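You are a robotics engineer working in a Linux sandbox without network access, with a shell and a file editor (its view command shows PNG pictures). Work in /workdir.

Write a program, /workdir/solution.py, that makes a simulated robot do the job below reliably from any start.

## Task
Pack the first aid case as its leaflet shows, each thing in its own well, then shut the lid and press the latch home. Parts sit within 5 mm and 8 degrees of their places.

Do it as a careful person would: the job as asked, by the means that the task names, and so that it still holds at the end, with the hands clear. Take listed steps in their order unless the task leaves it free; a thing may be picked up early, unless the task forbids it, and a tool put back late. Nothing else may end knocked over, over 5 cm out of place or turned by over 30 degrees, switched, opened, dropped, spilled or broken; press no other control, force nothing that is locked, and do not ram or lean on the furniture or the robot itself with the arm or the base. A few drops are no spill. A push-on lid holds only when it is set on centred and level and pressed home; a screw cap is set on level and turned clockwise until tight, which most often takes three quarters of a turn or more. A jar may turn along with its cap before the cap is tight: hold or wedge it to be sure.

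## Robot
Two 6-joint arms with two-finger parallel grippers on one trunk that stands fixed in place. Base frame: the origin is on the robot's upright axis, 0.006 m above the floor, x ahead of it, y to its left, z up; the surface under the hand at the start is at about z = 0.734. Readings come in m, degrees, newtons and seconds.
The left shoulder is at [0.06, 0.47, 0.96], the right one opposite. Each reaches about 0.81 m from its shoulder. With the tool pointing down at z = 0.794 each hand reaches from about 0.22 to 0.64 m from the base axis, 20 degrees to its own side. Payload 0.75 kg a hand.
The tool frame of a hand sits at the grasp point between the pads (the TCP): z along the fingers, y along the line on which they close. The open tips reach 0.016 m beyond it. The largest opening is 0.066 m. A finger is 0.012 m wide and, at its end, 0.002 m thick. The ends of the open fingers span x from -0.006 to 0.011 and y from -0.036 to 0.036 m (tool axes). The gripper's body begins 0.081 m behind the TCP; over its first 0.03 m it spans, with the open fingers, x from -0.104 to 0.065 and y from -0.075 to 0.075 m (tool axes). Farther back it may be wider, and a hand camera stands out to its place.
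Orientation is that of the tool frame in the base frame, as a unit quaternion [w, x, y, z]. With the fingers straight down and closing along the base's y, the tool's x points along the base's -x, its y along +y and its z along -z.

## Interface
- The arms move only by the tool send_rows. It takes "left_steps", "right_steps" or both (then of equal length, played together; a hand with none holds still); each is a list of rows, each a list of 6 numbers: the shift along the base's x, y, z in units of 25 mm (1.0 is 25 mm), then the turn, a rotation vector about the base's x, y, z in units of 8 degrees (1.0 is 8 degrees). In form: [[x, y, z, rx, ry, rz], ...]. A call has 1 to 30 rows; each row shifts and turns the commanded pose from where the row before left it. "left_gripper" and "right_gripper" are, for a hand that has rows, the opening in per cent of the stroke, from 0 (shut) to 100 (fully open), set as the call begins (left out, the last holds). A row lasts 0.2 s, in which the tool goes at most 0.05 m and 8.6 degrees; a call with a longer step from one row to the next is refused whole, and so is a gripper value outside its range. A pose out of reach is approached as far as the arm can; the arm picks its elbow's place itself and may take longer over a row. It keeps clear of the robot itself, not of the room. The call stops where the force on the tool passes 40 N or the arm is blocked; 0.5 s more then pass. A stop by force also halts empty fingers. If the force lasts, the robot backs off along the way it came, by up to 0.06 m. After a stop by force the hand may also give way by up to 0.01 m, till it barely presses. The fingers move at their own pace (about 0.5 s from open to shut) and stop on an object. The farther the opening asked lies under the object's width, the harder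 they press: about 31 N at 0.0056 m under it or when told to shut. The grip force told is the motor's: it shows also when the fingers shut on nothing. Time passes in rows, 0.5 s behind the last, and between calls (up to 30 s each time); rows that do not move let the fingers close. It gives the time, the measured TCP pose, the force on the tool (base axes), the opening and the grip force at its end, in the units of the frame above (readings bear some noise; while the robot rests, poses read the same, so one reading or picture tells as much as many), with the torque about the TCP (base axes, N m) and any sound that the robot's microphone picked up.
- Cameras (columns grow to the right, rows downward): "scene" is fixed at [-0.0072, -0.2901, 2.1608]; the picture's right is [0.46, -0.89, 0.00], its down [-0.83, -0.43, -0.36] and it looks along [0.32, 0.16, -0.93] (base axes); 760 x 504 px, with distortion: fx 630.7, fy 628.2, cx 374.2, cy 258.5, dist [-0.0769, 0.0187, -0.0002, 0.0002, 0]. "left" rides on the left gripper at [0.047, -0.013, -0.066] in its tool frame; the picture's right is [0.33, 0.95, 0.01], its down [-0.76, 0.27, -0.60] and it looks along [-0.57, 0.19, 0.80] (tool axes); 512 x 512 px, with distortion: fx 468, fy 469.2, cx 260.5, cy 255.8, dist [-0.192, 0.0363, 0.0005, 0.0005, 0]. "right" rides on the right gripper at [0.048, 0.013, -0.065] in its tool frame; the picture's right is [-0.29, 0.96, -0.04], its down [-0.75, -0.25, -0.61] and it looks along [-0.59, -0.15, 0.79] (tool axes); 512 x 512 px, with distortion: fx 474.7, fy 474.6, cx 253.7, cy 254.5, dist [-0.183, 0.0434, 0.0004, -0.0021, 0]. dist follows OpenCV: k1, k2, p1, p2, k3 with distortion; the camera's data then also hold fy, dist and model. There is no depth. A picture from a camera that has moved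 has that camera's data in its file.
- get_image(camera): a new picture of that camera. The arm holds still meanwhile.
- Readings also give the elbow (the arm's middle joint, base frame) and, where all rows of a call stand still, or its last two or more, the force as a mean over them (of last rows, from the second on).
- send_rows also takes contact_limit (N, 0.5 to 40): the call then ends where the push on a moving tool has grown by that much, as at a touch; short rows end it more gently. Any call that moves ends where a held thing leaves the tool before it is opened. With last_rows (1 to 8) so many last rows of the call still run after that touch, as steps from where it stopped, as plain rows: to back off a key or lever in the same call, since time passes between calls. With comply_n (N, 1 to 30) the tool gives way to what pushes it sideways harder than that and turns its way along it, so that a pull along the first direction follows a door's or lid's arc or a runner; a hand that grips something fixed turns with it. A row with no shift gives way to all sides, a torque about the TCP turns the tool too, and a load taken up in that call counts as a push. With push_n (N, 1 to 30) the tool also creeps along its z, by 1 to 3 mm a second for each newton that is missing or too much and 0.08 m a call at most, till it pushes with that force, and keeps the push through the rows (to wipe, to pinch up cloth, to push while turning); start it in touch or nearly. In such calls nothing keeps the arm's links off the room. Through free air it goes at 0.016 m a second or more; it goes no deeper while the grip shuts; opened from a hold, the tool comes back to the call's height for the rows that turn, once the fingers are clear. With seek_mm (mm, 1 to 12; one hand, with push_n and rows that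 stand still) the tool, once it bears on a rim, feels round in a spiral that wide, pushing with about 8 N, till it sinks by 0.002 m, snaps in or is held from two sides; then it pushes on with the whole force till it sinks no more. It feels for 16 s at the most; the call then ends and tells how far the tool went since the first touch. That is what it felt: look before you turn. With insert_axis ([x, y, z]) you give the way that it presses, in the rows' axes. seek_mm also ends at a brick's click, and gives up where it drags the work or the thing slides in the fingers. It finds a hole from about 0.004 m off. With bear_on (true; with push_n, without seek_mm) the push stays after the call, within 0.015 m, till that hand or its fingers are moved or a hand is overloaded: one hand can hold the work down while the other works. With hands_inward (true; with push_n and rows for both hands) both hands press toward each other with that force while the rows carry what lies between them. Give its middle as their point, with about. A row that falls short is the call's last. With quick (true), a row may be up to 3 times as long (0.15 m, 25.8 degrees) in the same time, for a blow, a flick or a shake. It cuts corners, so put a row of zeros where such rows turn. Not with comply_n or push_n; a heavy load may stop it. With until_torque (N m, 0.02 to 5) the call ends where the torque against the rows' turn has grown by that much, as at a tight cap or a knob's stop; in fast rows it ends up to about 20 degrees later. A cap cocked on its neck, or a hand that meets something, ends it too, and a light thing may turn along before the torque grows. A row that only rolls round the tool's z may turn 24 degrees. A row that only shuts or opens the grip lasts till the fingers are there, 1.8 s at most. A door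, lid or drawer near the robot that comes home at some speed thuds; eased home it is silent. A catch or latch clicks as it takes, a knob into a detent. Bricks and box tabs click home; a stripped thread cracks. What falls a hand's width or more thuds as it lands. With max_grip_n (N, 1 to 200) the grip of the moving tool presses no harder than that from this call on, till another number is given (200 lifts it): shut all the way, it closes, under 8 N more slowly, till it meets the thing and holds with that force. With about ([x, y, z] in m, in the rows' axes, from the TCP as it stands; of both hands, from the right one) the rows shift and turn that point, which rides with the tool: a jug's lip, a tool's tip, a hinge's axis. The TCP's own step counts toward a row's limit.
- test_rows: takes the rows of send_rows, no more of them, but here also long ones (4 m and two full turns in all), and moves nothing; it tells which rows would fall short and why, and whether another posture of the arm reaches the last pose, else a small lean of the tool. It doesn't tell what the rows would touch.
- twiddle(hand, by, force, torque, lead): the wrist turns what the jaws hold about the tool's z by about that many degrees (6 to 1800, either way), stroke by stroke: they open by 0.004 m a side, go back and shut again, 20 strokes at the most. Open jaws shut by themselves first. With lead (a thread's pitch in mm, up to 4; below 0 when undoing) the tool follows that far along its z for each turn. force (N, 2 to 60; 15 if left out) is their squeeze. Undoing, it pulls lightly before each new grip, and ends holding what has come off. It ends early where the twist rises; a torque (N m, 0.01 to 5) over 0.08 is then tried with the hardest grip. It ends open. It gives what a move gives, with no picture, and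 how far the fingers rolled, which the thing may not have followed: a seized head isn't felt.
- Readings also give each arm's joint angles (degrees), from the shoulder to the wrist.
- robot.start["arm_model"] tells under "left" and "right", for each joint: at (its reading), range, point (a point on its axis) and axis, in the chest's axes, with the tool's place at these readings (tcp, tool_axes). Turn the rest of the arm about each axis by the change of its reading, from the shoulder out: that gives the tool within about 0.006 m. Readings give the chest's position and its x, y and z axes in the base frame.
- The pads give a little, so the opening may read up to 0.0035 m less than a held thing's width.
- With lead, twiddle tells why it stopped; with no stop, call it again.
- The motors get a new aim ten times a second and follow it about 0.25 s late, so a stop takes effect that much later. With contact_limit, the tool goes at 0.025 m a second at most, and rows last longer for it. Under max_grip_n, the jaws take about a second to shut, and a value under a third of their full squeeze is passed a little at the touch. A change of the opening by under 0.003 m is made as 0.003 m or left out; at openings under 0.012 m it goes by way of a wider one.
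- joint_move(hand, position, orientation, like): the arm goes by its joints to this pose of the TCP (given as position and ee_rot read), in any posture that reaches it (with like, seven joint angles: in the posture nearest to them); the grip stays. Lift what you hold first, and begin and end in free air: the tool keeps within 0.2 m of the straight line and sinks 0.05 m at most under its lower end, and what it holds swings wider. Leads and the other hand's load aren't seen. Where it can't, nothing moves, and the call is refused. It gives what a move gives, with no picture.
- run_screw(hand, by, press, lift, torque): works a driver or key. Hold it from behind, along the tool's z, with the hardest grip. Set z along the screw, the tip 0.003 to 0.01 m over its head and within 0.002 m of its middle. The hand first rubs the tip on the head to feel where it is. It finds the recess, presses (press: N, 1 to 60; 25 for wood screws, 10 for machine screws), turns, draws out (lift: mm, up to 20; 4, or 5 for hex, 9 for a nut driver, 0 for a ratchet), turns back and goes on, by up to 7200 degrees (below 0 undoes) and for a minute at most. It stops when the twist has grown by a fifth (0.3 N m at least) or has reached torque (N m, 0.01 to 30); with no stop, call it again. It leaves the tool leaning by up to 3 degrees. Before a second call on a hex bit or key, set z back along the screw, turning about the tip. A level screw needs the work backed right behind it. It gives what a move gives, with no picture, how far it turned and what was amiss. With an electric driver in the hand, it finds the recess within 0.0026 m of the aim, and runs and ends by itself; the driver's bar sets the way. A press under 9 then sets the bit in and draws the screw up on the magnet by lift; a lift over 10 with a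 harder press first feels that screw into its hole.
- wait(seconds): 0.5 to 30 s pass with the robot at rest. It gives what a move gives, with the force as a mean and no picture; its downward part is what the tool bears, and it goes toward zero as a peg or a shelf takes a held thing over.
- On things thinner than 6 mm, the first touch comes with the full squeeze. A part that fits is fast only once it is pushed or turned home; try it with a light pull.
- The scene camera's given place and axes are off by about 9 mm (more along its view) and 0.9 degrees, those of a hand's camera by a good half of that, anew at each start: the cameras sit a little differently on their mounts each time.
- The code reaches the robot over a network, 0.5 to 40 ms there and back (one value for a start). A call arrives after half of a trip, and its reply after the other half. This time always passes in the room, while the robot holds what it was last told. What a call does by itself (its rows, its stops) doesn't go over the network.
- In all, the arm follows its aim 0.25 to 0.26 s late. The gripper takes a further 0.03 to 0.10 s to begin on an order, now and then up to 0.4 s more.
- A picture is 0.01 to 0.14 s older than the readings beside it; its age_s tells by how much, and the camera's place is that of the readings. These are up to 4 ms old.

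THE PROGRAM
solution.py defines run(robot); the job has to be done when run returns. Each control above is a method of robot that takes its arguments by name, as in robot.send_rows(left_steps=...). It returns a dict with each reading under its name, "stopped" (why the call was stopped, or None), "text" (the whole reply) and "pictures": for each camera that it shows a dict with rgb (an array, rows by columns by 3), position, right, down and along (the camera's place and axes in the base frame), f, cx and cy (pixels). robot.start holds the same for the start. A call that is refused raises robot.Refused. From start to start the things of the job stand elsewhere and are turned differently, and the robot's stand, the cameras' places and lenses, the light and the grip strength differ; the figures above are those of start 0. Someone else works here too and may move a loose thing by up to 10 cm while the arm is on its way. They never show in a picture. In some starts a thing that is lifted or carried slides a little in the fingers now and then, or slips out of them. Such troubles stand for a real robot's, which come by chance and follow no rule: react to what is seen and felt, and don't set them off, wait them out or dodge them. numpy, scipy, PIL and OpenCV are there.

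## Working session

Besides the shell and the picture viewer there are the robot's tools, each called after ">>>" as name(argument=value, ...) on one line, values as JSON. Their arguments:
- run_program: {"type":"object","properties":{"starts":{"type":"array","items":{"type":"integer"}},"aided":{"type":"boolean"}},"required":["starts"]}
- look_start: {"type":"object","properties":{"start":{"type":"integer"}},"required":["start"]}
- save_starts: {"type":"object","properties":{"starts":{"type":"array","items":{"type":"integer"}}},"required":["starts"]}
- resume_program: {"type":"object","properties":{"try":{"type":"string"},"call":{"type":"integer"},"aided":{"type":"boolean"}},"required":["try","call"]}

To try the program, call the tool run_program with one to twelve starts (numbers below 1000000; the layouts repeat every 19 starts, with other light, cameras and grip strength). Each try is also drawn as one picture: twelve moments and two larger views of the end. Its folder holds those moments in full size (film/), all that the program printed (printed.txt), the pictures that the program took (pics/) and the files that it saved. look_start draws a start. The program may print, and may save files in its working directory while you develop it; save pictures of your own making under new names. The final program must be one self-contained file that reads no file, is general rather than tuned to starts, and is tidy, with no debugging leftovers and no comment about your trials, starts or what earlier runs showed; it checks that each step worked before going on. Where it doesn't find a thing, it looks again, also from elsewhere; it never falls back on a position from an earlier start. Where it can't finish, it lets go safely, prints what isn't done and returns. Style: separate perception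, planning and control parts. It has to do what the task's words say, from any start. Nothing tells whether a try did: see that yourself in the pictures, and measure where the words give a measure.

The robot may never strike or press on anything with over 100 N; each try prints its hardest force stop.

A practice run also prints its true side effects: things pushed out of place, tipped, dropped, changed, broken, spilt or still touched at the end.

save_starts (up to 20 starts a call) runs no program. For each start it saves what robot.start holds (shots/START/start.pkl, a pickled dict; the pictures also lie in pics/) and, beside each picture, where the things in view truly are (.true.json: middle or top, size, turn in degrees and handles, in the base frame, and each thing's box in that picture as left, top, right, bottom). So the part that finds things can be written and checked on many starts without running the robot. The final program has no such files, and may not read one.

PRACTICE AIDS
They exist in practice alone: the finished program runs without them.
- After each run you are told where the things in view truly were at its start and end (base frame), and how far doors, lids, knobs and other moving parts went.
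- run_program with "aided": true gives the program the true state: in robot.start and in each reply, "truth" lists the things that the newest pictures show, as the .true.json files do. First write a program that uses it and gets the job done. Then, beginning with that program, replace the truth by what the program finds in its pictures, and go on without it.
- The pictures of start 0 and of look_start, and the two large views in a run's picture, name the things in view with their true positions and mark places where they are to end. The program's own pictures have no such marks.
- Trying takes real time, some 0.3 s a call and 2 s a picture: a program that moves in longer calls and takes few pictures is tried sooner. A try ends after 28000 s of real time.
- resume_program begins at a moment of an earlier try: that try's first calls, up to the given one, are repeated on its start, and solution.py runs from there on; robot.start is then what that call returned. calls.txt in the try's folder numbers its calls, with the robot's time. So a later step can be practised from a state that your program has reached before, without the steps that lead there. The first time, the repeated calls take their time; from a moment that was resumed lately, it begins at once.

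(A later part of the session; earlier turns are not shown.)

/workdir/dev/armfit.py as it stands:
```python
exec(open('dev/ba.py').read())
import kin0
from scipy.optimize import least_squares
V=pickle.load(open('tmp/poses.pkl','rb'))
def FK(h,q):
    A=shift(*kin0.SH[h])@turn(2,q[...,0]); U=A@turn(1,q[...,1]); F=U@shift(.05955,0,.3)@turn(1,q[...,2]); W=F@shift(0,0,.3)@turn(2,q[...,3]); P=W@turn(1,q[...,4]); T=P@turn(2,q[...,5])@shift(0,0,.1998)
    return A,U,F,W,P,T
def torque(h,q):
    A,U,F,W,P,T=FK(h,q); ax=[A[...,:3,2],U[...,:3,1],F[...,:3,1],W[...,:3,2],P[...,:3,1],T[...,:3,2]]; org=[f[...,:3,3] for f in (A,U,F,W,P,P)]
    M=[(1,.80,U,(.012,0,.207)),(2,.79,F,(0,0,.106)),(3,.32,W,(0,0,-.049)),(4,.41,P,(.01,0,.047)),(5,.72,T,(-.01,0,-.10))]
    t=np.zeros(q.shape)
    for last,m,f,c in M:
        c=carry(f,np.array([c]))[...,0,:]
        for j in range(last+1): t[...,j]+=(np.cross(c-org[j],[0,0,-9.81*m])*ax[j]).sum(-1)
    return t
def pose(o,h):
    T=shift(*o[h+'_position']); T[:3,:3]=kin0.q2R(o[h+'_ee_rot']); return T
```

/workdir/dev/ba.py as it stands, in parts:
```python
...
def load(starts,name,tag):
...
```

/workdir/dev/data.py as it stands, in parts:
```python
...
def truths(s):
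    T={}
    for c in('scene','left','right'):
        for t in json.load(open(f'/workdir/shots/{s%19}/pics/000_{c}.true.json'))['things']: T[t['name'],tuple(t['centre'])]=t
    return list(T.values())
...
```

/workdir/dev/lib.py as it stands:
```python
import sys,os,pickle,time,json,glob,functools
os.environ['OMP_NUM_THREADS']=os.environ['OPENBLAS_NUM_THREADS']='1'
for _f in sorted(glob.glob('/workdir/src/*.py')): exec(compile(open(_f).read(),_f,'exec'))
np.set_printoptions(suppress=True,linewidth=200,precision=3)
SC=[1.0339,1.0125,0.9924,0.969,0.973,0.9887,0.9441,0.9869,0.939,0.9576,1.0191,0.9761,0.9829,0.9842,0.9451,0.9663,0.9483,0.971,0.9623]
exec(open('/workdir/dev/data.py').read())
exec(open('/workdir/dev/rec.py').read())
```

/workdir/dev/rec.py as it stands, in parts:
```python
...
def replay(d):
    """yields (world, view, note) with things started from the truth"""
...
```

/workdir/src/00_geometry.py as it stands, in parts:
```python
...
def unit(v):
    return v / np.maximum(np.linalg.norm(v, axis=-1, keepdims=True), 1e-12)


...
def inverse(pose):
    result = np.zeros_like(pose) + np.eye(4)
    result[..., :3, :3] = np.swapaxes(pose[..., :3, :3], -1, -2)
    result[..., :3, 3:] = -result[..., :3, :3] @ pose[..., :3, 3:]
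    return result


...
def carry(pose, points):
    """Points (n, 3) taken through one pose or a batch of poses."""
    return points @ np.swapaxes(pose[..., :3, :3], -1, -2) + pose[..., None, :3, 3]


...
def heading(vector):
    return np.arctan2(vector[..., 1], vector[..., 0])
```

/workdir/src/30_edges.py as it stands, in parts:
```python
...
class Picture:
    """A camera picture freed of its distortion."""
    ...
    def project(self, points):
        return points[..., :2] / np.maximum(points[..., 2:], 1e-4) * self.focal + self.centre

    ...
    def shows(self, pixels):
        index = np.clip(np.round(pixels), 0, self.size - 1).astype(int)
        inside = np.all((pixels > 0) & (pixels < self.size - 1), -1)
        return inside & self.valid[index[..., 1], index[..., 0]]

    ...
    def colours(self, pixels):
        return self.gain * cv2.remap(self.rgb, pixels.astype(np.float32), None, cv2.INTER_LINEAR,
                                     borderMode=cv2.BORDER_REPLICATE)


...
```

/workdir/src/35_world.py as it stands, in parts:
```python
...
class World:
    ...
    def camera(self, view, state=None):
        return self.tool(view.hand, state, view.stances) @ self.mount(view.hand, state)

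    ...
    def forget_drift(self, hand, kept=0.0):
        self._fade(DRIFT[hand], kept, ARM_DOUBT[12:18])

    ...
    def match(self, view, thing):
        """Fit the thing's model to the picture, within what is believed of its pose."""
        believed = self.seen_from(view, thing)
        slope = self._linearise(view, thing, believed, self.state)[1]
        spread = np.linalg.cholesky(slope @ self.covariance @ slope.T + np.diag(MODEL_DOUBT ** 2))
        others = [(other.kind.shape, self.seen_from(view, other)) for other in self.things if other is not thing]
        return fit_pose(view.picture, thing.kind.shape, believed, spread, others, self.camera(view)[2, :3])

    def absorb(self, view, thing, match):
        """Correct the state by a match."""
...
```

View /workdir/start0/pics/000_scene.png

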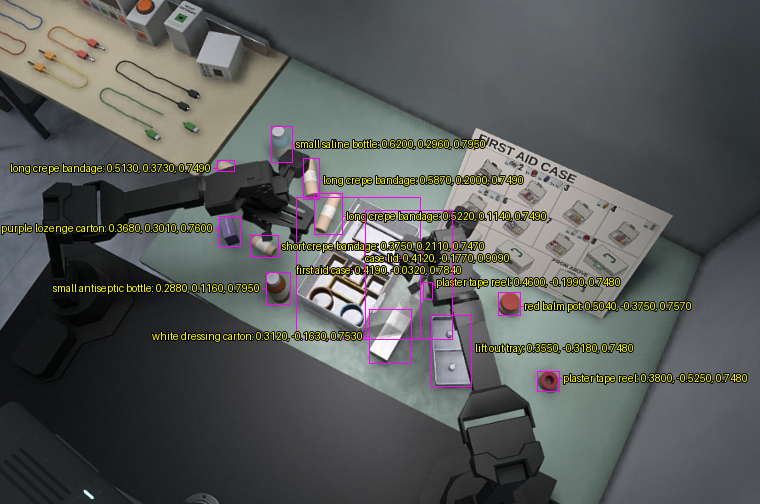

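```bash
cd /workdir && cat tmp/a.py; echo ------; cat tmp/b.py; echo -----; cat tmp/c.py; python3 -c "
import json
d=json.load(open('shots/1/pics/000_scene.true.json'))
print([k for k in d])
for t in d['things']: print(json.dumps(t)[:700])
"
```

```text
exec(open('dev/lib.py').read())
H=[];I=[]
for d in('008_start1','008_start9','007_start15','007_start18'):
    sc=[]
    for w,v,o in replay(d):
        if v.stances[v.hand].opening<.05: break
        for t in w.things:
            if t.kind in(CASE,TRAY,WHITE_CARTON,YELLOW_CARTON,PURPLE_CARTON,REEL):
                m=w.match(v,t)
                if m and m.score>.4 and m.count>80: w.absorb(v,t,m); sc.append((t.kind is CASE,m.score,m.surprise))
        v.picture._smooth=None
        if o['tag']=='hand': other=HANDS[v.hand=='left']; H.append((v.picture.raw,v.picture.focal,v.picture.centre,inverse(w.camera(v))@w.tool(other),other,w.mount(other)))
        elif o['tag']: I.append((o['tag'],v.picture.__dict__,min([w.seen_from(v,t) for t in w.all(KINDS[o['tag']])],key=lambda x:np.hypot(*x[:2,3]))))
    sc=np.array(sc); print(d,[np.percentile(sc[sc[:,0]==k,1:],[10,50,90],axis=0).T.round(2).tolist() for k in(1,0)],'case dz',w.state[w.first(CASE).slot][2]*1e3,np.sqrt(np.diag(w.covariance))[MOUNT['left']]*1e3)
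pickle.dump((H,I),open('tmp/hand.pkl','wb')); print(len(H))
------
exec(open('dev/lib.py').read())
H,I=pickle.load(open('tmp/hand.pkl','rb')); out=[]
E=np.array([unit(inverse(h[3])[:3,3]+[0,0,.03]) for h in H]); sel=[0]
while len(sel)<12: sel.append(int((E@E[sel].T).max(1).argmin()))
for k in sel:
    raw,fo,ce,T,h,M=H[k]; m=carry(T,np.array([[0,0,-.035]]))[0]; c=m[:2]/m[2]*fo+ce; z=400/(fo/m[2]*.17)
    im=cv2.warpAffine(((raw[...,::-1]/255.)**.5*255).astype(np.uint8),np.array([[1/z,0,c[0]-200/z],[0,1/z,c[1]-200/z]]),(400,400),flags=cv2.WARP_INVERSE_MAP|cv2.INTER_CUBIC)
    f=lambda p:(p[:,:2]/p[:,2:]*fo+ce-c)*z+200
    X3=finger_points(1,.066,FINGER[:,0])
    for j in (0,1,2,4): cv2.polylines(im,[(f(carry(T,X3[:,j]))*16).astype(np.int32)],False,(0,0,255) if j<2 else (0,255,255),1,cv2.LINE_AA,4)
    cv2.putText(im,f'{k} {E[k].round(1)}',(3,14),0,.5,(255,0,0)); out.append(im)
cv2.imwrite('tmp/v.png',np.vstack([np.hstack(out[k:k+4]) for k in(0,4,8)]))
-----
exec(open('dev/armfit.py').read())
for s in (1,9,11,18):
    st,log=pickle.load(open(f'runs/005_start{s}/log.pkl','rb'))
    for h in('left','right'):
        W=[v for v in V if v['s']==s and v['h']==h and v['score']>.35]
        q=np.array([kin0.qm(v['o'],h) for v in W]); Tm=np.array([pose(v['o'],h) for v in W]); C=np.array([v['cam'] for v in W])
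        mt=to_step(inverse(Tm)@C); mount=to_pose(mt.mean(0))
        q=least_squares(lambda x:(to_step(inverse(FK(h,x.reshape(-1,6))[-1]@mount)@C)*[1,1,1,.2,.2,.2]).ravel(),q.ravel()).x.reshape(-1,6)
        dr=np.sign(np.diff(q,axis=0,prepend=q[:1]))
        Ct=np.array([v['B']@inverse(scaled(v['T'],SC[s])) for v in W]); tau=torque(h,q); B=W[0]['B']
        def f(x,raw=False):
            T=FK(h,q+(x[:6]+np.tanh(tau/.01)*x[6:12]+dr*x[22:28])*DEG)[-1]@mount@to_pose(x[12:18]*np.repeat([MM,DEG],3))
            Cb=B@shift(*x[18:21]*MM)@turn(2,x[21]*DEG)@inverse(B)@Ct
            e=to_step(inverse(T)@Cb)/np.repeat([MM,DEG],3)
            if raw: return e
            return np.r_[(e*[1,1,1,4,4,4]).ravel(),x[:6]*.1,x[6:12],x[22:],x[12:15]/3,x[15:18]/.3,x[18:22]/[.3,.3,2,.3]]
        o=least_squares(f,np.zeros(28)); e=f(o.x,True)
        print(s,h,'gsign',o.x[9:12].round(2),'dir',o.x[22:].round(2),'res',e.std(0).round(2))
for s in (1,9,11):
    st,log=pickle.load(open(f'runs/005_start{s}/log.pkl','rb'))
    for h in('left','right'):
        L=[l for l in log if l['kind']=='move' and l['h']==h and 'tag' not in l]
        q=np.array([kin0.qm(l['o'],h) for l in L]); tau=torque(h,q)
        def cmd(d): return np.array([least_squares(lambda x:(lambda p,R:np.r_[p-l['cmd'][0]-d,(R-l['cmd'][1]).ravel()*.1])(*kin0.fk(h,x)),qq).x for l,qq in zip(L,q)])
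        qc=cmd(np.zeros(3)); Jd=np.stack([(cmd(np.eye(3)[k]*1e-3)-qc)/DEG for k in range(3)],-1)
        dq=np.diff(qc,axis=0,prepend=qc[:1]); ok=(abs(dq)>4*DEG)&(q[:,2:3]>35*DEG); dr=np.sign(dq)
        def f(x): return ((q-qc)/DEG-Jd@x[:3]-tau*x[3:9]+dr*(x[9:15]+x[15:21]*abs(tau)))*ok
        o=least_squares(lambda x:np.r_[f(x).ravel(),x*.05],np.zeros(21))
        print(s,h,o.x[:3].round(1),'sag',o.x[4:8].round(2),'fr',o.x[9:15].round(2),'frl',o.x[16:20].round(2),'res',np.sqrt((f(o.x)**2).sum(0)/ok.sum(0)).round(2),'tau',tau.mean(0)[1:3].round(1))
['time_s', 'things']
{"name": "first aid case", "centre": [0.46, -0.057, 0.784], "size": [0.269, 0.178, 0.097], "yaw": -80.0, "tilt": 0, "foot_top_z": [0.736, 0.832], "box": [295, 224, 421, 311]}
{"name": "white dressing carton", "centre": [0.505, -0.453, 0.754], "size": [0.046, 0.11, 0.036], "yaw": 130.0, "tilt": 0, "foot_top_z": [0.736, 0.772], "box": [509, 266, 553, 319]}
{"name": "purple lozenge carton", "centre": [0.364, 0.341, 0.761], "size": [0.03, 0.052, 0.05], "yaw": -84.0, "tilt": 0, "foot_top_z": [0.736, 0.786], "box": [171, 262, 194, 288]}
{"name": "yellow plaster carton", "centre": [0.547, 0.125, 0.775], "size": [0.03, 0.075, 0.078], "yaw": 77.0, "tilt": 0, "foot_top_z": [0.736, 0.813], "box": [278, 198, 308, 241]}
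{"name": "small saline bottle", "centre": [0.421, 0.17, 0.795], "size": [0.045, 0.045, 0.119], "yaw": 67.0, "tilt": 0, "foot_top_z": [0.736, 0.854], "box": [246, 257, 272, 279]}
{"name": "small antiseptic bottle", "centre": [0.28, 0.094, 0.795], "size": [0.045, 0.045, 0.119], "yaw": 39.0, "tilt": 0, "foot_top_z": [0.736, 0.854], "box": [261, 318, 287, 345]}
{"name": "red balm pot", "centre": [0.525, -0.284, 0.758], "size": [0.042, 0.042, 0.045], "yaw": 18.0, "tilt": 0, "foot_top_z": [0.736, 0.781], "box": [451, 256, 472, 279]}
{"name": "long crepe bandage", "centre": [0.46, 0.305, 0.75], "corners": [[0.439, 0.258, 0.748], [0.469, 0.254, 0.752], [0.48, 0.352, 0.748], [0.45, 0.355, 0.752]], "top_z": 0.764}
{"name": "long crepe bandage", "centre": [0.26, 0.269, 0.75], "corners": [[0.236, 0.223, 0.748], [0.265, 0.217, 0.752], [0.284, 0.314, 0.748], [0.255, 0.32, 0.752]], "top_z": 0.764, "box": [178, 310, 222, 339]}
{"name": "long crepe bandage", "centre": [0.589, 0.304, 0.75], "corners": [[0.538, 0.308, 0.752], [0.63, 0.272, 0.748], [0.64, 0.3, 0.752], [0.548, 0.335, 0.748]], "top_z": 0.764, "box": [211, 173, 244, 207]}
{"name": "lift out tray", "centre": [0.401, -0.305, 0.75], "size": [0.121, 0.155, 0.028], "yaw": -85.0, "tilt": 0, "foot_top_z": [0.736, 0.764], "box": [442, 285, 490, 349]}
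{"name": "short crepe bandage", "centre": [0.357, 0.263, 0.748], "corners": [[0.324, 0.262, 0.748], [0.378, 0.238, 0.754], [0.389, 0.263, 0.748], [0.335, 0.287, 0.754]], "top_z": 0.761, "box": [203, 273, 228, 299]}
{"name": "plaster tape reel", "centre": [0.565, -0.363, 0.749], "size": [0.039, 0.039, 0.027], "yaw": -148.0, "tilt": 0, "foot_top_z": [0.736, 0.763], "box": [488, 251, 507, 270]}
{"name": "plaster tape reel", "centre": [0.634, -0.154, 0.749], "size": [0.039, 0.039, 0.027], "yaw": -99.0, "tilt": 0, "foot_top_z": [0.736, 0.763], "box": [408, 205, 425, 224]}
{"name": "case lid", "centre": [0.601, -0.032, 0.907], "handles": [[0.62, -0.114, 0.992]], "moves": "turns", "axis": [-0.18, 0.98, 0.0], "pivot": [0.543, -0.042, 0.835], "now": 110.0, "shut_open": [0.0, 110.0], "box": [295, 157, 427, 230]}
{"name": "green latch", "centre": [0.615, -0.029, 1.007], "handles": [[0.617, -0.029, 1.026]], "moves": "turns", "axis": [-0.18, 0.98, 0.0], "pivot": [0.611, -0.03, 0.992], "now": 70.0, "shut_open": [0.0, 80.0], "box": [341, 157, 380, 171]}
```

```bash
cd /workdir && cat > tmp/a.py <<'EOF'
exec(open('dev/lib.py').read())
# find the survey picture with the most leaflet in it, for each 006 run
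out=[]
for d in sorted(glob.glob('runs/006_*')):
    st,log=pickle.load(open(d+'/log.pkl','rb')); s=int(d.split('start')[-1])
    L=[t for t in truths(s) if 'leaf' in t['name']]
    print(s,s%19,[ (t['name'],t.get('centre'),t.get('size'),t.get('yaw'),t.get('corners')) for t in L])
names=set(t['name'] for s in range(19) for t in truths(s)); print(names)
EOF
python3 tmp/a.py; ls runs/006_start19 runs/006_start19/pics | head -40; ls shots
```

```text
19 0 []
21 2 []
23 4 []
25 6 []
27 8 []
29 10 []
31 12 []
32 13 []
35 16 []
36 17 []
{'small antiseptic bottle', 'purple lozenge carton', 'yellow plaster carton', 'white dressing carton', 'short crepe bandage', 'case lid', 'long crepe bandage', 'red balm pot', 'first aid case', 'green case handle', 'small saline bottle', 'lift out tray', 'plaster tape reel', 'green latch'}
runs/006_start19:
calls.txt
film
film.png
log.pkl
pics
printed.txt
solution.py

runs/006_start19/pics:
000_left.json
000_left.png
000_right.json
000_right.png
000_scene.json
000_scene.png
003_left.json
003_left.png
004_right.json
004_right.png
006_left.json
006_left.png
007_right.json
007_right.png
010_left.json
010_left.png
011_right.json
011_right.png
013_left.json
013_left.png
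014_right.json
014_right.png
017_left.json
017_left.png
018_right.json
018_right.png
020_left.json
020_left.png
021_right.json
021_right.png
0
1
10
11
12
13
14
15
16
17
18
19
2
3
4
5
6
7
8
9
```

```bash
cd /workdir && cat > tmp/a.py <<'EOF'
exec(open('dev/lib.py').read())
out=[]
for f in sorted(glob.glob('runs/006_start19/pics/*_right.png'))+sorted(glob.glob('runs/006_start19/pics/*_left.png')):
    im=cv2.resize(cv2.imread(f),(256,256),interpolation=cv2.INTER_AREA); cv2.putText(im,f[-13:-4],(3,14),0,.5,(255,0,0)); out.append(im)
cv2.imwrite('tmp/v.png',np.vstack([np.hstack(out[:7]),np.hstack(out[7:14])]))
EOF
python3 tmp/a.py
```

```text
(no output)
```

View /workdir/tmp/v.png

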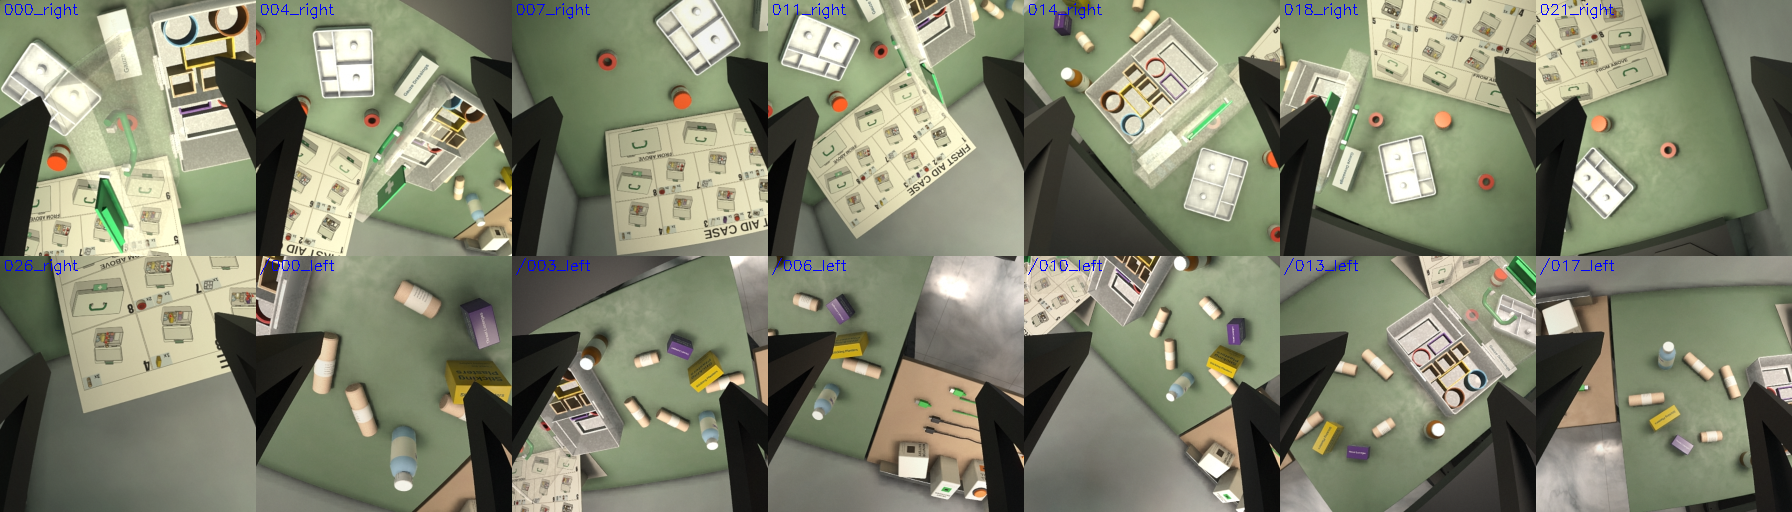

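```bash
cd /workdir && cat > tmp/a.py <<'EOF'
exec(open('dev/lib.py').read())
def load(f):
    d=json.load(open(f[:-4]+'.json')); d['rgb']=cv2.imread(f)[...,::-1]; return d
d=load('runs/006_start19/pics/011_right.png'); print({k:v for k,v in d.items() if k!='rgb'})
p=Picture(d); cv2.imwrite('tmp/v.png',cv2.resize(p.raw[...,::-1],None,fx=2,fy=2,interpolation=cv2.INTER_CUBIC))
EOF
python3 tmp/a.py; ls runs/002_start1/ runs/003_start1/pics runs/004_start1/pics | grep png | head -60
```

```text
{'position': [0.0968, -0.2829, 1.3065], 'right': [0.3456, 0.801, 0.4888], 'down': [0.4382, -0.5984, 0.6708], 'along': [0.8299, -0.0176, -0.5578], 'f': 484.3, 'cx': 263.9, 'cy': 262.9, 'fy': 484.1, 'dist': [-0.2, 0.0569, 0.0004, -0.0009, 0], 'model': 'radial', 'age_s': 0.047}
000_left.png
000_right.png
000_scene.png
003_right.png
006_right.png
008_right.png
010_right.png
013_right.png
015_scene.png
017_right.png
019_right.png
023_left.png
000_left.png
000_right.png
000_scene.png
008_right.png
012_right.png
015_right.png
019_right.png
022_right.png
026_right.png
029_right.png
032_right.png
```

View /workdir/tmp/v.png

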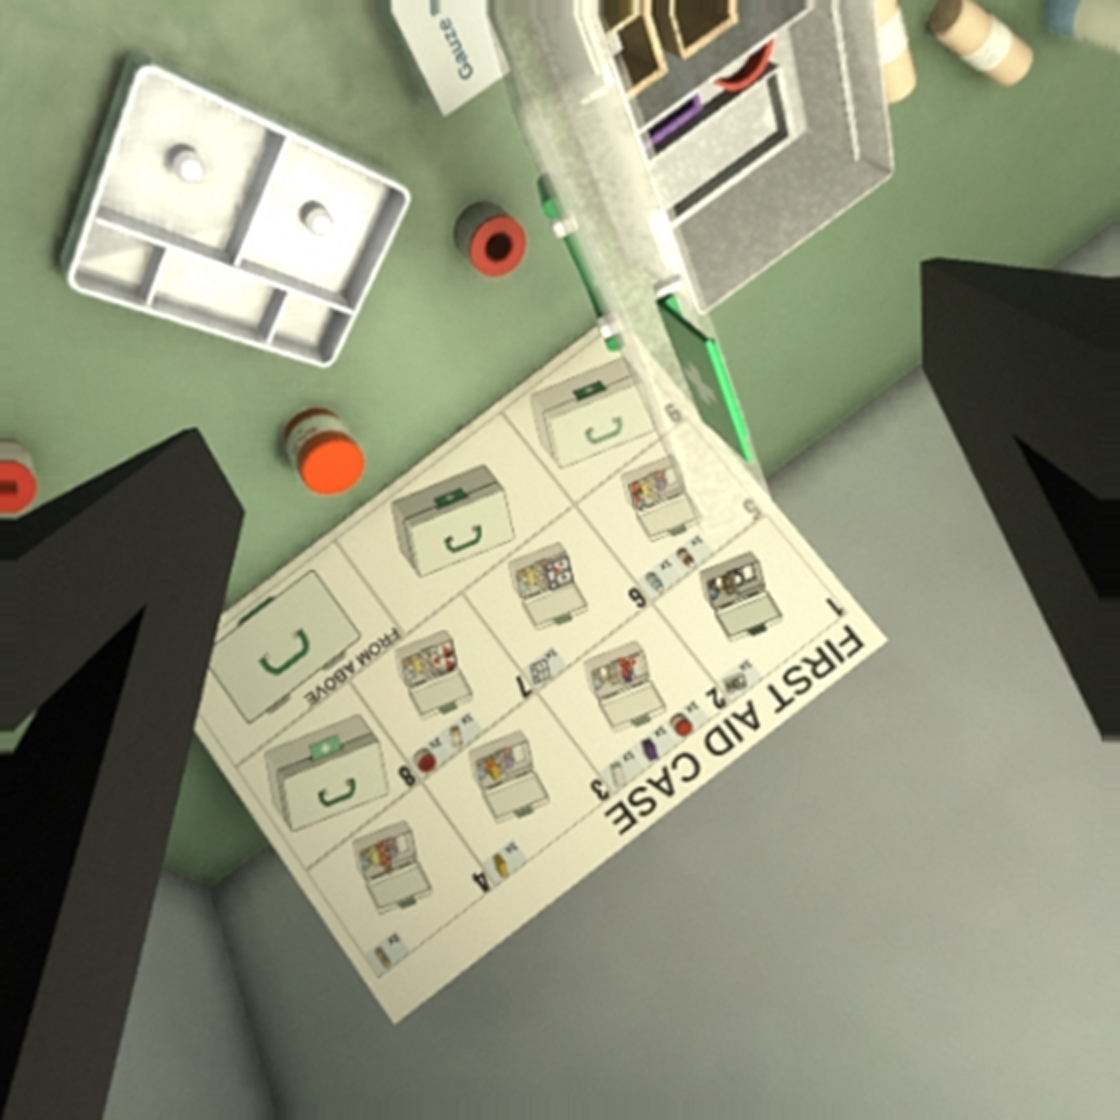

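```bash
cd /workdir && cat > tmp/a.py <<'EOF'
exec(open('dev/lib.py').read())
def load(f):
    d=json.load(open(f[:-4]+'.json')); d['rgb']=cv2.imread(f)[...,::-1]; return d
p=Picture(load('runs/006_start19/pics/011_right.png'))
W,Hh=620,440
M=cv2.getPerspectiveTransform(np.float32([[887,638],[395,1023],[158,660],[607,322]])/2,np.float32([[0,0],[W,0],[W,Hh],[0,Hh]]))
ref=cv2.warpPerspective(p.raw,M,(W,Hh),flags=cv2.INTER_CUBIC)
sift=cv2.SIFT_create(contrastThreshold=.02); k0,d0=sift.detectAndCompute(cv2.cvtColor(ref,cv2.COLOR_RGB2GRAY),None); bf=cv2.BFMatcher()
out=[]; allH=[]
for r in sorted(glob.glob('runs/00[5678]_*')):
    best=None
    for f in sorted(glob.glob(r+'/pics/*t.png'))[:90]:
        q=Picture(load(f)); k,d=sift.detectAndCompute(cv2.cvtColor(q.raw,cv2.COLOR_RGB2GRAY),None)
        if d is None or len(d)<10: continue
        m=[a for a,b in bf.knnMatch(d,d0,2) if a.distance<.8*b.distance]
        if len(m)<20: continue
        Hm,inl=cv2.findHomography(np.float32([k[a.queryIdx].pt for a in m]),np.float32([k0[a.trainIdx].pt for a in m]),cv2.RANSAC,3)
        if Hm is None or inl.sum()<25: continue
        allH.append((f,Hm,inl.sum()))
        im=cv2.warpPerspective(q.raw*q.valid[...,None],Hm,(W,Hh),flags=cv2.INTER_CUBIC); sc=(im[50:215].max(-1)>70).mean()+inl.sum()/2000
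        if best is None or sc>best[0]: best=(sc,im)
    if best:
        im=best[1]; s=np.vstack([im[52:95],im[178:218]])[...,::-1]; s=np.clip(s/np.percentile(s,80,axis=(0,1))*230,0,255).astype(np.uint8).copy(); cv2.putText(s,r[5:],(60,14),0,.4,(255,0,0)); out.append(np.pad(s,((0,8),(0,8),(0,0))))
pickle.dump(allH,open('tmp/leafH.pkl','wb')); cv2.imwrite('tmp/leaf.png',ref[...,::-1])
if len(out)%2: out.append(out[0]*0)
n=len(out)//2; cv2.imwrite('tmp/v.png',np.hstack([np.vstack(out[:n]),np.vstack(out[n:])]))
EOF
time python3 tmp/a.py
```

```text
real	0m49.015s
user	1m1.000s
sys	0m5.922s
```

View /workdir/tmp/v.png

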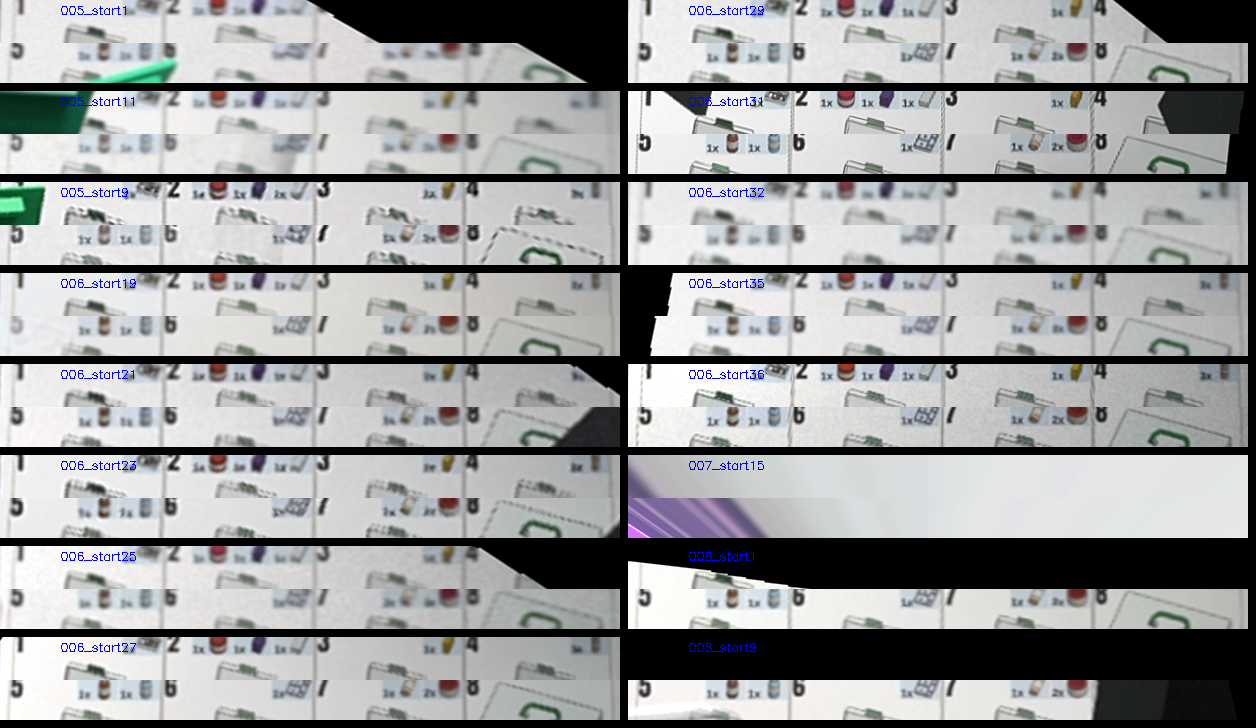

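```bash
cd /workdir && cat >> dev/rec.py <<'EOF'
def old_records(d):
    st,log=pickle.load(open(f'/workdir/runs/{d}/log.pkl','rb')); yield 'start',{},st
    for l in log:
        if l['kind']=='move': yield 'send_rows',{},l['o']
        elif l['h']!='scene': yield 'get_image',dict(camera=l['h']),dict(pictures={l['h']:l['pic']}); yield 'note','view',dict(tag=l.get('tag'))
_records=records
def records(d): return _records(d) if os.path.exists(f'/workdir/runs/{d}/rec.pkl') else old_records(d)
EOF
cat > tmp/a.py <<'EOF'
exec(open('dev/lib.py').read())
S={}
for d in sorted(glob.glob('runs/006_*')):
    d=d[5:]; V=[]; sc=[]
    for w,v,o in replay(d): V.append(v)
    for rep in range(2):
      for v in V:
        for h in HANDS: w.forget_drift(h)
        for t in w.things:
            if t.kind in(CASE,TRAY) or (rep and t.kind in(YELLOW_CARTON,PURPLE_CARTON,WHITE_CARTON)):
                m=w.match(v,t)
                if m and m.score>.4 and m.count>(300,80)[rep]: w.absorb(v,t,m); sc.append(round(m.score*100))
        v.picture._smooth=None
    for h in HANDS: w.forget_drift(h)
    print(d,sc,flush=True)
    S[d]=dict(table=w.table,views=[(v.hand,w.camera(v),v.picture.gain) for v in V])
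    # top-down mosaic
    xs,ys=np.meshgrid(np.arange(1.1,0.0,-.004),np.arange(1.0,-1.1,-.004),indexing='ij'); P=np.stack([xs,ys,0*xs+w.table],-1); L=[]
    for v in V:
        loc=carry(inverse(w.camera(v)),P.reshape(-1,3)).reshape(P.shape); px=v.picture.project(loc); ok=v.picture.shows(px)&(loc[...,2]>0)
        c=v.picture.colours(np.clip(px,-10,1000)); c[~ok]=np.nan; L.append(c); v.picture._smooth=None
    im=np.nan_to_num(np.nanmedian(L,0)).clip(0,255).astype(np.uint8)[...,::-1].copy()
    for y in np.arange(-1,1.01,.2): cv2.putText(im,f'{y:.1f}',(int((1-y)/.004)-10,270),0,.35,(0,255,255)); im[250:260,min(int((1-y)/.004),524)]=255
    for x in np.arange(.2,1.01,.2): im[int((1.1-x)/.004),::8]=(0,255,255)
    cv2.putText(im,str(int(d.split('start')[1])%19),(3,14),0,.5,(0,0,255)); S[d]['im']=im
pickle.dump(S,open('tmp/survey.pkl','wb'))
o=[s['im'] for s in S.values()]; o+=[o[0]*0]*2
cv2.imwrite('tmp/v.png',np.vstack([np.hstack(o[k:k+3]) for k in(0,3,6,9)]))
EOF
time python3 tmp/a.py 2>&1 | grep -v -i warn
```

```text
Traceback (most recent call last):
  File "/workdir/tmp/a.py", line 5, in <module>
    for w,v,o in replay(d): V.append(v)
                 ~~~~~~^^^
  File "<string>", line 26, in replay
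  File "<string>", line 39, in old_records
KeyError: 'h'
real	0m0.667s
user	0m0.609s
sys	0m0.056s
```

View /workdir/tmp/v.png

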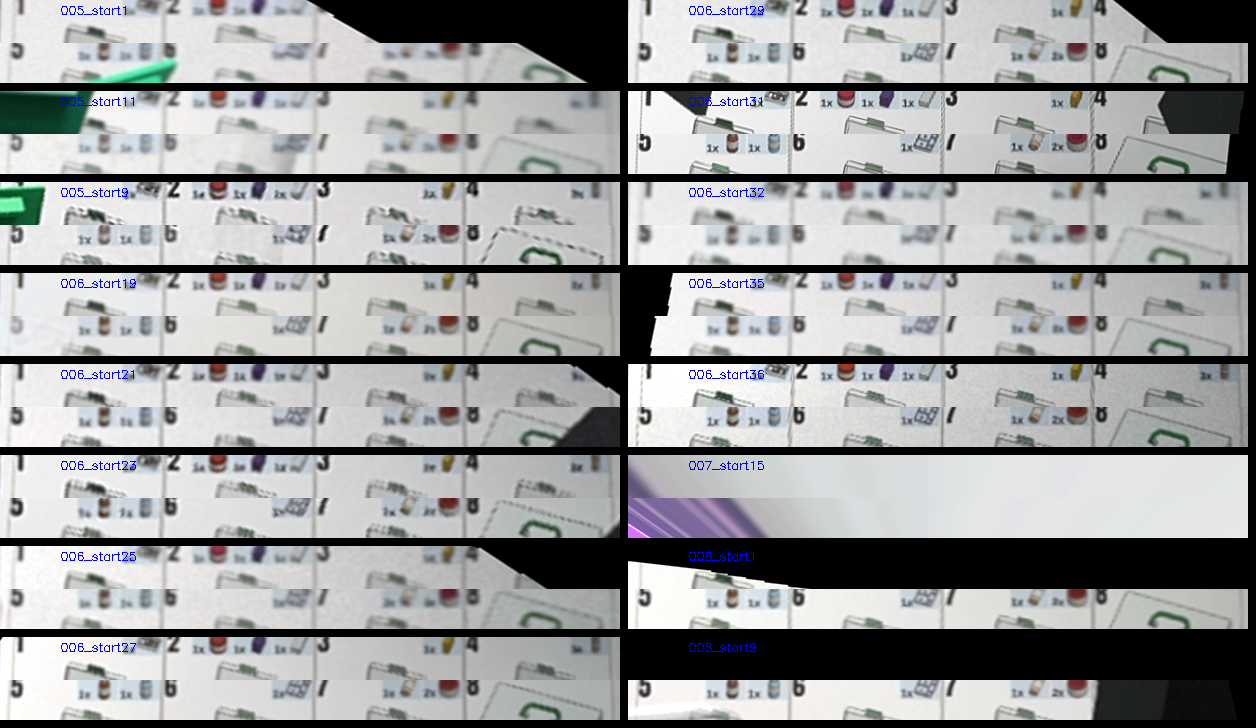

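```bash
cd /workdir && python3 - <<'EOF'
s=open('dev/rec.py').read()
s=s.replace("if l['kind']=='move': yield 'send_rows',{},l['o']\n        elif l['h']!='scene':","if l['kind']!='pic':\n            if 'o' in l: yield 'send_rows',{},l['o']\n        elif l['h']!='scene':")
open('dev/rec.py','w').write(s)
EOF
time python3 tmp/a.py 2>&1 | grep -v -i warn
```

```text
006_start19 [60, 51, 61, 67, 63, 58, 56, 58, 55, 57, 68, 57, 44, 58, 49, 60, 64, 72, 51, 64, 65, 61, 62, 71, 67, 63, 65, 72, 58, 52, 56, 58, 71, 40, 59, 55, 58, 71, 75, 74, 69, 57, 44, 63, 57, 63, 49]
  im=np.nan_to_num(np.nanmedian(L,0)).clip(0,255).astype(np.uint8)[...,::-1].copy()
006_start21 [63, 65, 73, 61, 63, 64, 62, 58, 70, 63, 73, 63, 53, 73, 64, 55, 69, 73, 77, 60, 58, 63, 63, 70, 62, 61, 71, 59, 63, 64, 72, 53, 87, 70, 62, 76]
006_start23 [45, 53, 66, 68, 44, 55, 77, 64, 61, 63, 68, 42, 62, 46, 56, 64, 55, 75, 79, 66, 69, 82, 62, 68, 44, 76, 55, 79, 66, 60, 76, 64, 61, 63, 61, 57, 67, 42, 81, 62, 53, 59, 68, 69, 70]
006_start25 [45, 50, 54, 61, 49, 48, 49, 46, 64, 60, 44, 52, 50, 65, 61, 53, 47, 61, 57, 59, 49, 49, 49, 49, 57, 46, 48, 48, 64, 51, 62]
006_start27 [55, 56, 75, 51, 64, 61, 69, 58, 55, 67, 55, 61, 65, 56, 54, 76, 56, 69, 62, 51, 60, 63, 47, 64, 73, 59, 66, 69, 58, 47, 56, 87, 56, 67, 55, 55, 64]
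006_start29 [55, 61, 73, 75, 57, 59, 73, 63, 76, 67, 81, 59, 70, 56, 84, 68, 61, 53, 62, 73, 59, 81, 74, 56, 58, 75, 79, 73, 73, 63, 62, 61, 76, 67, 46, 52, 81, 59, 60, 75, 70, 75, 76, 73]
006_start31 [65, 66, 63, 71, 63, 68, 60, 56, 53, 63, 55, 55, 64, 71, 67, 63, 71, 50, 63, 68, 69, 46, 66, 60, 50, 57, 47, 69, 53, 46, 63, 44, 55, 44, 54]
006_start32 [61, 58, 66, 64, 64, 60, 68, 68, 70, 63, 69, 67, 63, 62, 41, 58, 66, 68, 77, 65, 60, 64, 63, 61, 77, 63, 78, 68, 68, 62, 42, 72, 63, 62, 58, 69, 66, 57, 41, 63, 62, 61, 60]
006_start35 [54, 55, 59, 63, 57, 54, 65, 62, 66, 58, 59, 55, 64, 54, 71, 55, 52, 57, 59, 48, 63, 56, 72, 55, 65, 63, 58, 66, 58, 46, 59, 52, 54, 73, 44, 64, 91]
006_start36 [44, 50, 71, 72, 44, 45, 50, 56, 70, 57, 66, 55, 44, 69, 76, 50, 71, 55, 72, 44, 67, 45, 52, 50, 73, 56, 55, 74, 70, 75, 57, 62, 66, 86, 54]
real	0m36.568s
user	0m36.214s
sys	0m0.957s
```

View /workdir/tmp/v.png

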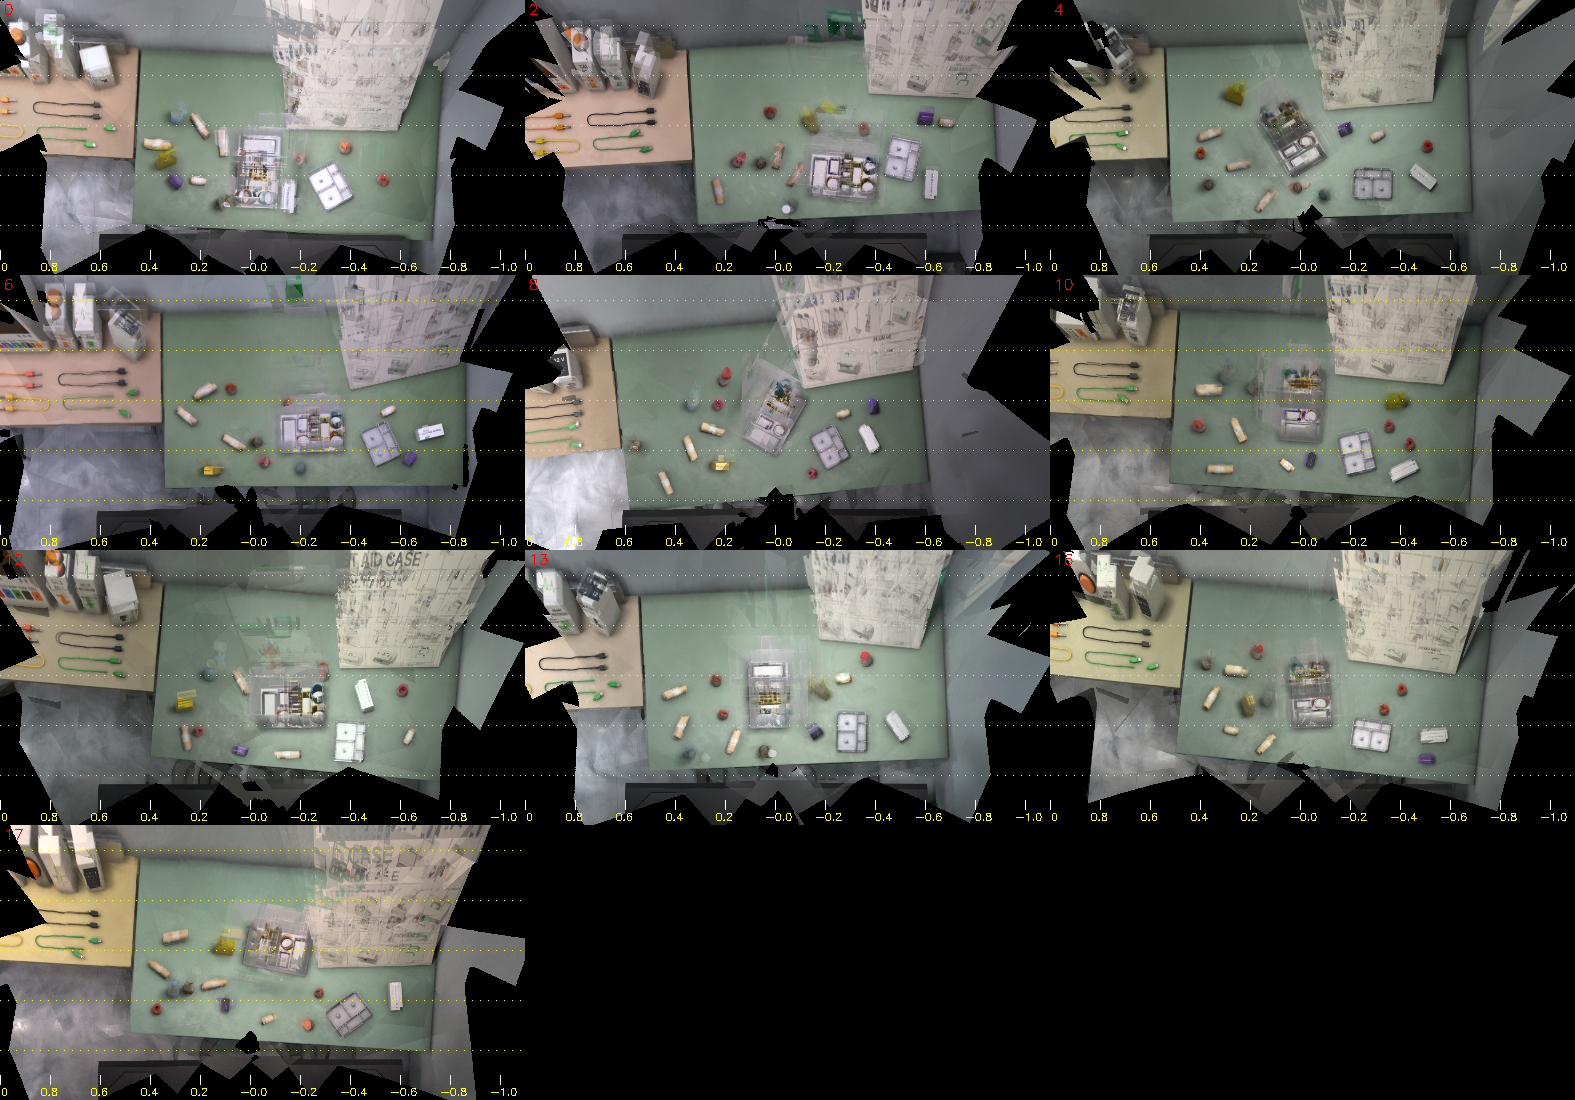

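```bash
cd /workdir && cat > tmp/a.py <<'EOF'
exec(open('dev/lib.py').read())
H,I=pickle.load(open('tmp/hand.pkl','rb')); del H
import collections; print(collections.Counter(i[0] for i in I))
def pic(d):
    p=Picture.__new__(Picture); p.__dict__.update(d); return p
out=[]
for name,n in ((SALINE.name,3),(ANTISEPTIC.name,3)):
    V=[i for i in I if i[0]==name]; el=[unit(inverse(i[2])[:3,3])[2] for i in V]
    for k in np.argsort(el)[:2*n:2]:
        p=pic(V[k][1]); T=V[k][2]; eye=inverse(T)[:3,3]; a=heading(eye)+np.pi/2
        zs,rs=np.meshgrid(np.arange(70,-70,-.2),np.arange(-28,28,.2),indexing='ij')
        P=np.stack([rs*np.cos(a),rs*np.sin(a),zs],-1)*MM
        im=cv2.remap(p.raw,p.project(carry(T,P)).astype(np.float32),None,cv2.INTER_CUBIC)[...,::-1].copy()
        im=((im/255)**.7*255).astype(np.uint8)
        for z in range(-60,61,10): im[(70-z)*5,::6]=(0,0,255); cv2.putText(im,str(z),(0,(70-z)*5),0,.35,(0,255,255))
        for r in (-22,-13,0,13,22): im[::6,(r+28)*5]=(0,0,255)
        cv2.putText(im,f'{np.degrees(np.arcsin(el[k])):.0f}',(230,20),0,.5,(0,255,255)); out.append(im)
cv2.imwrite('tmp/v.png',np.hstack(out))
EOF
python3 tmp/a.py
```

```text
Counter({'small saline bottle': 18, 'small antiseptic bottle': 18, 'plaster tape reel': 18, 'red balm pot': 14, 'long crepe bandage': 12, 'short crepe bandage': 10})
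```

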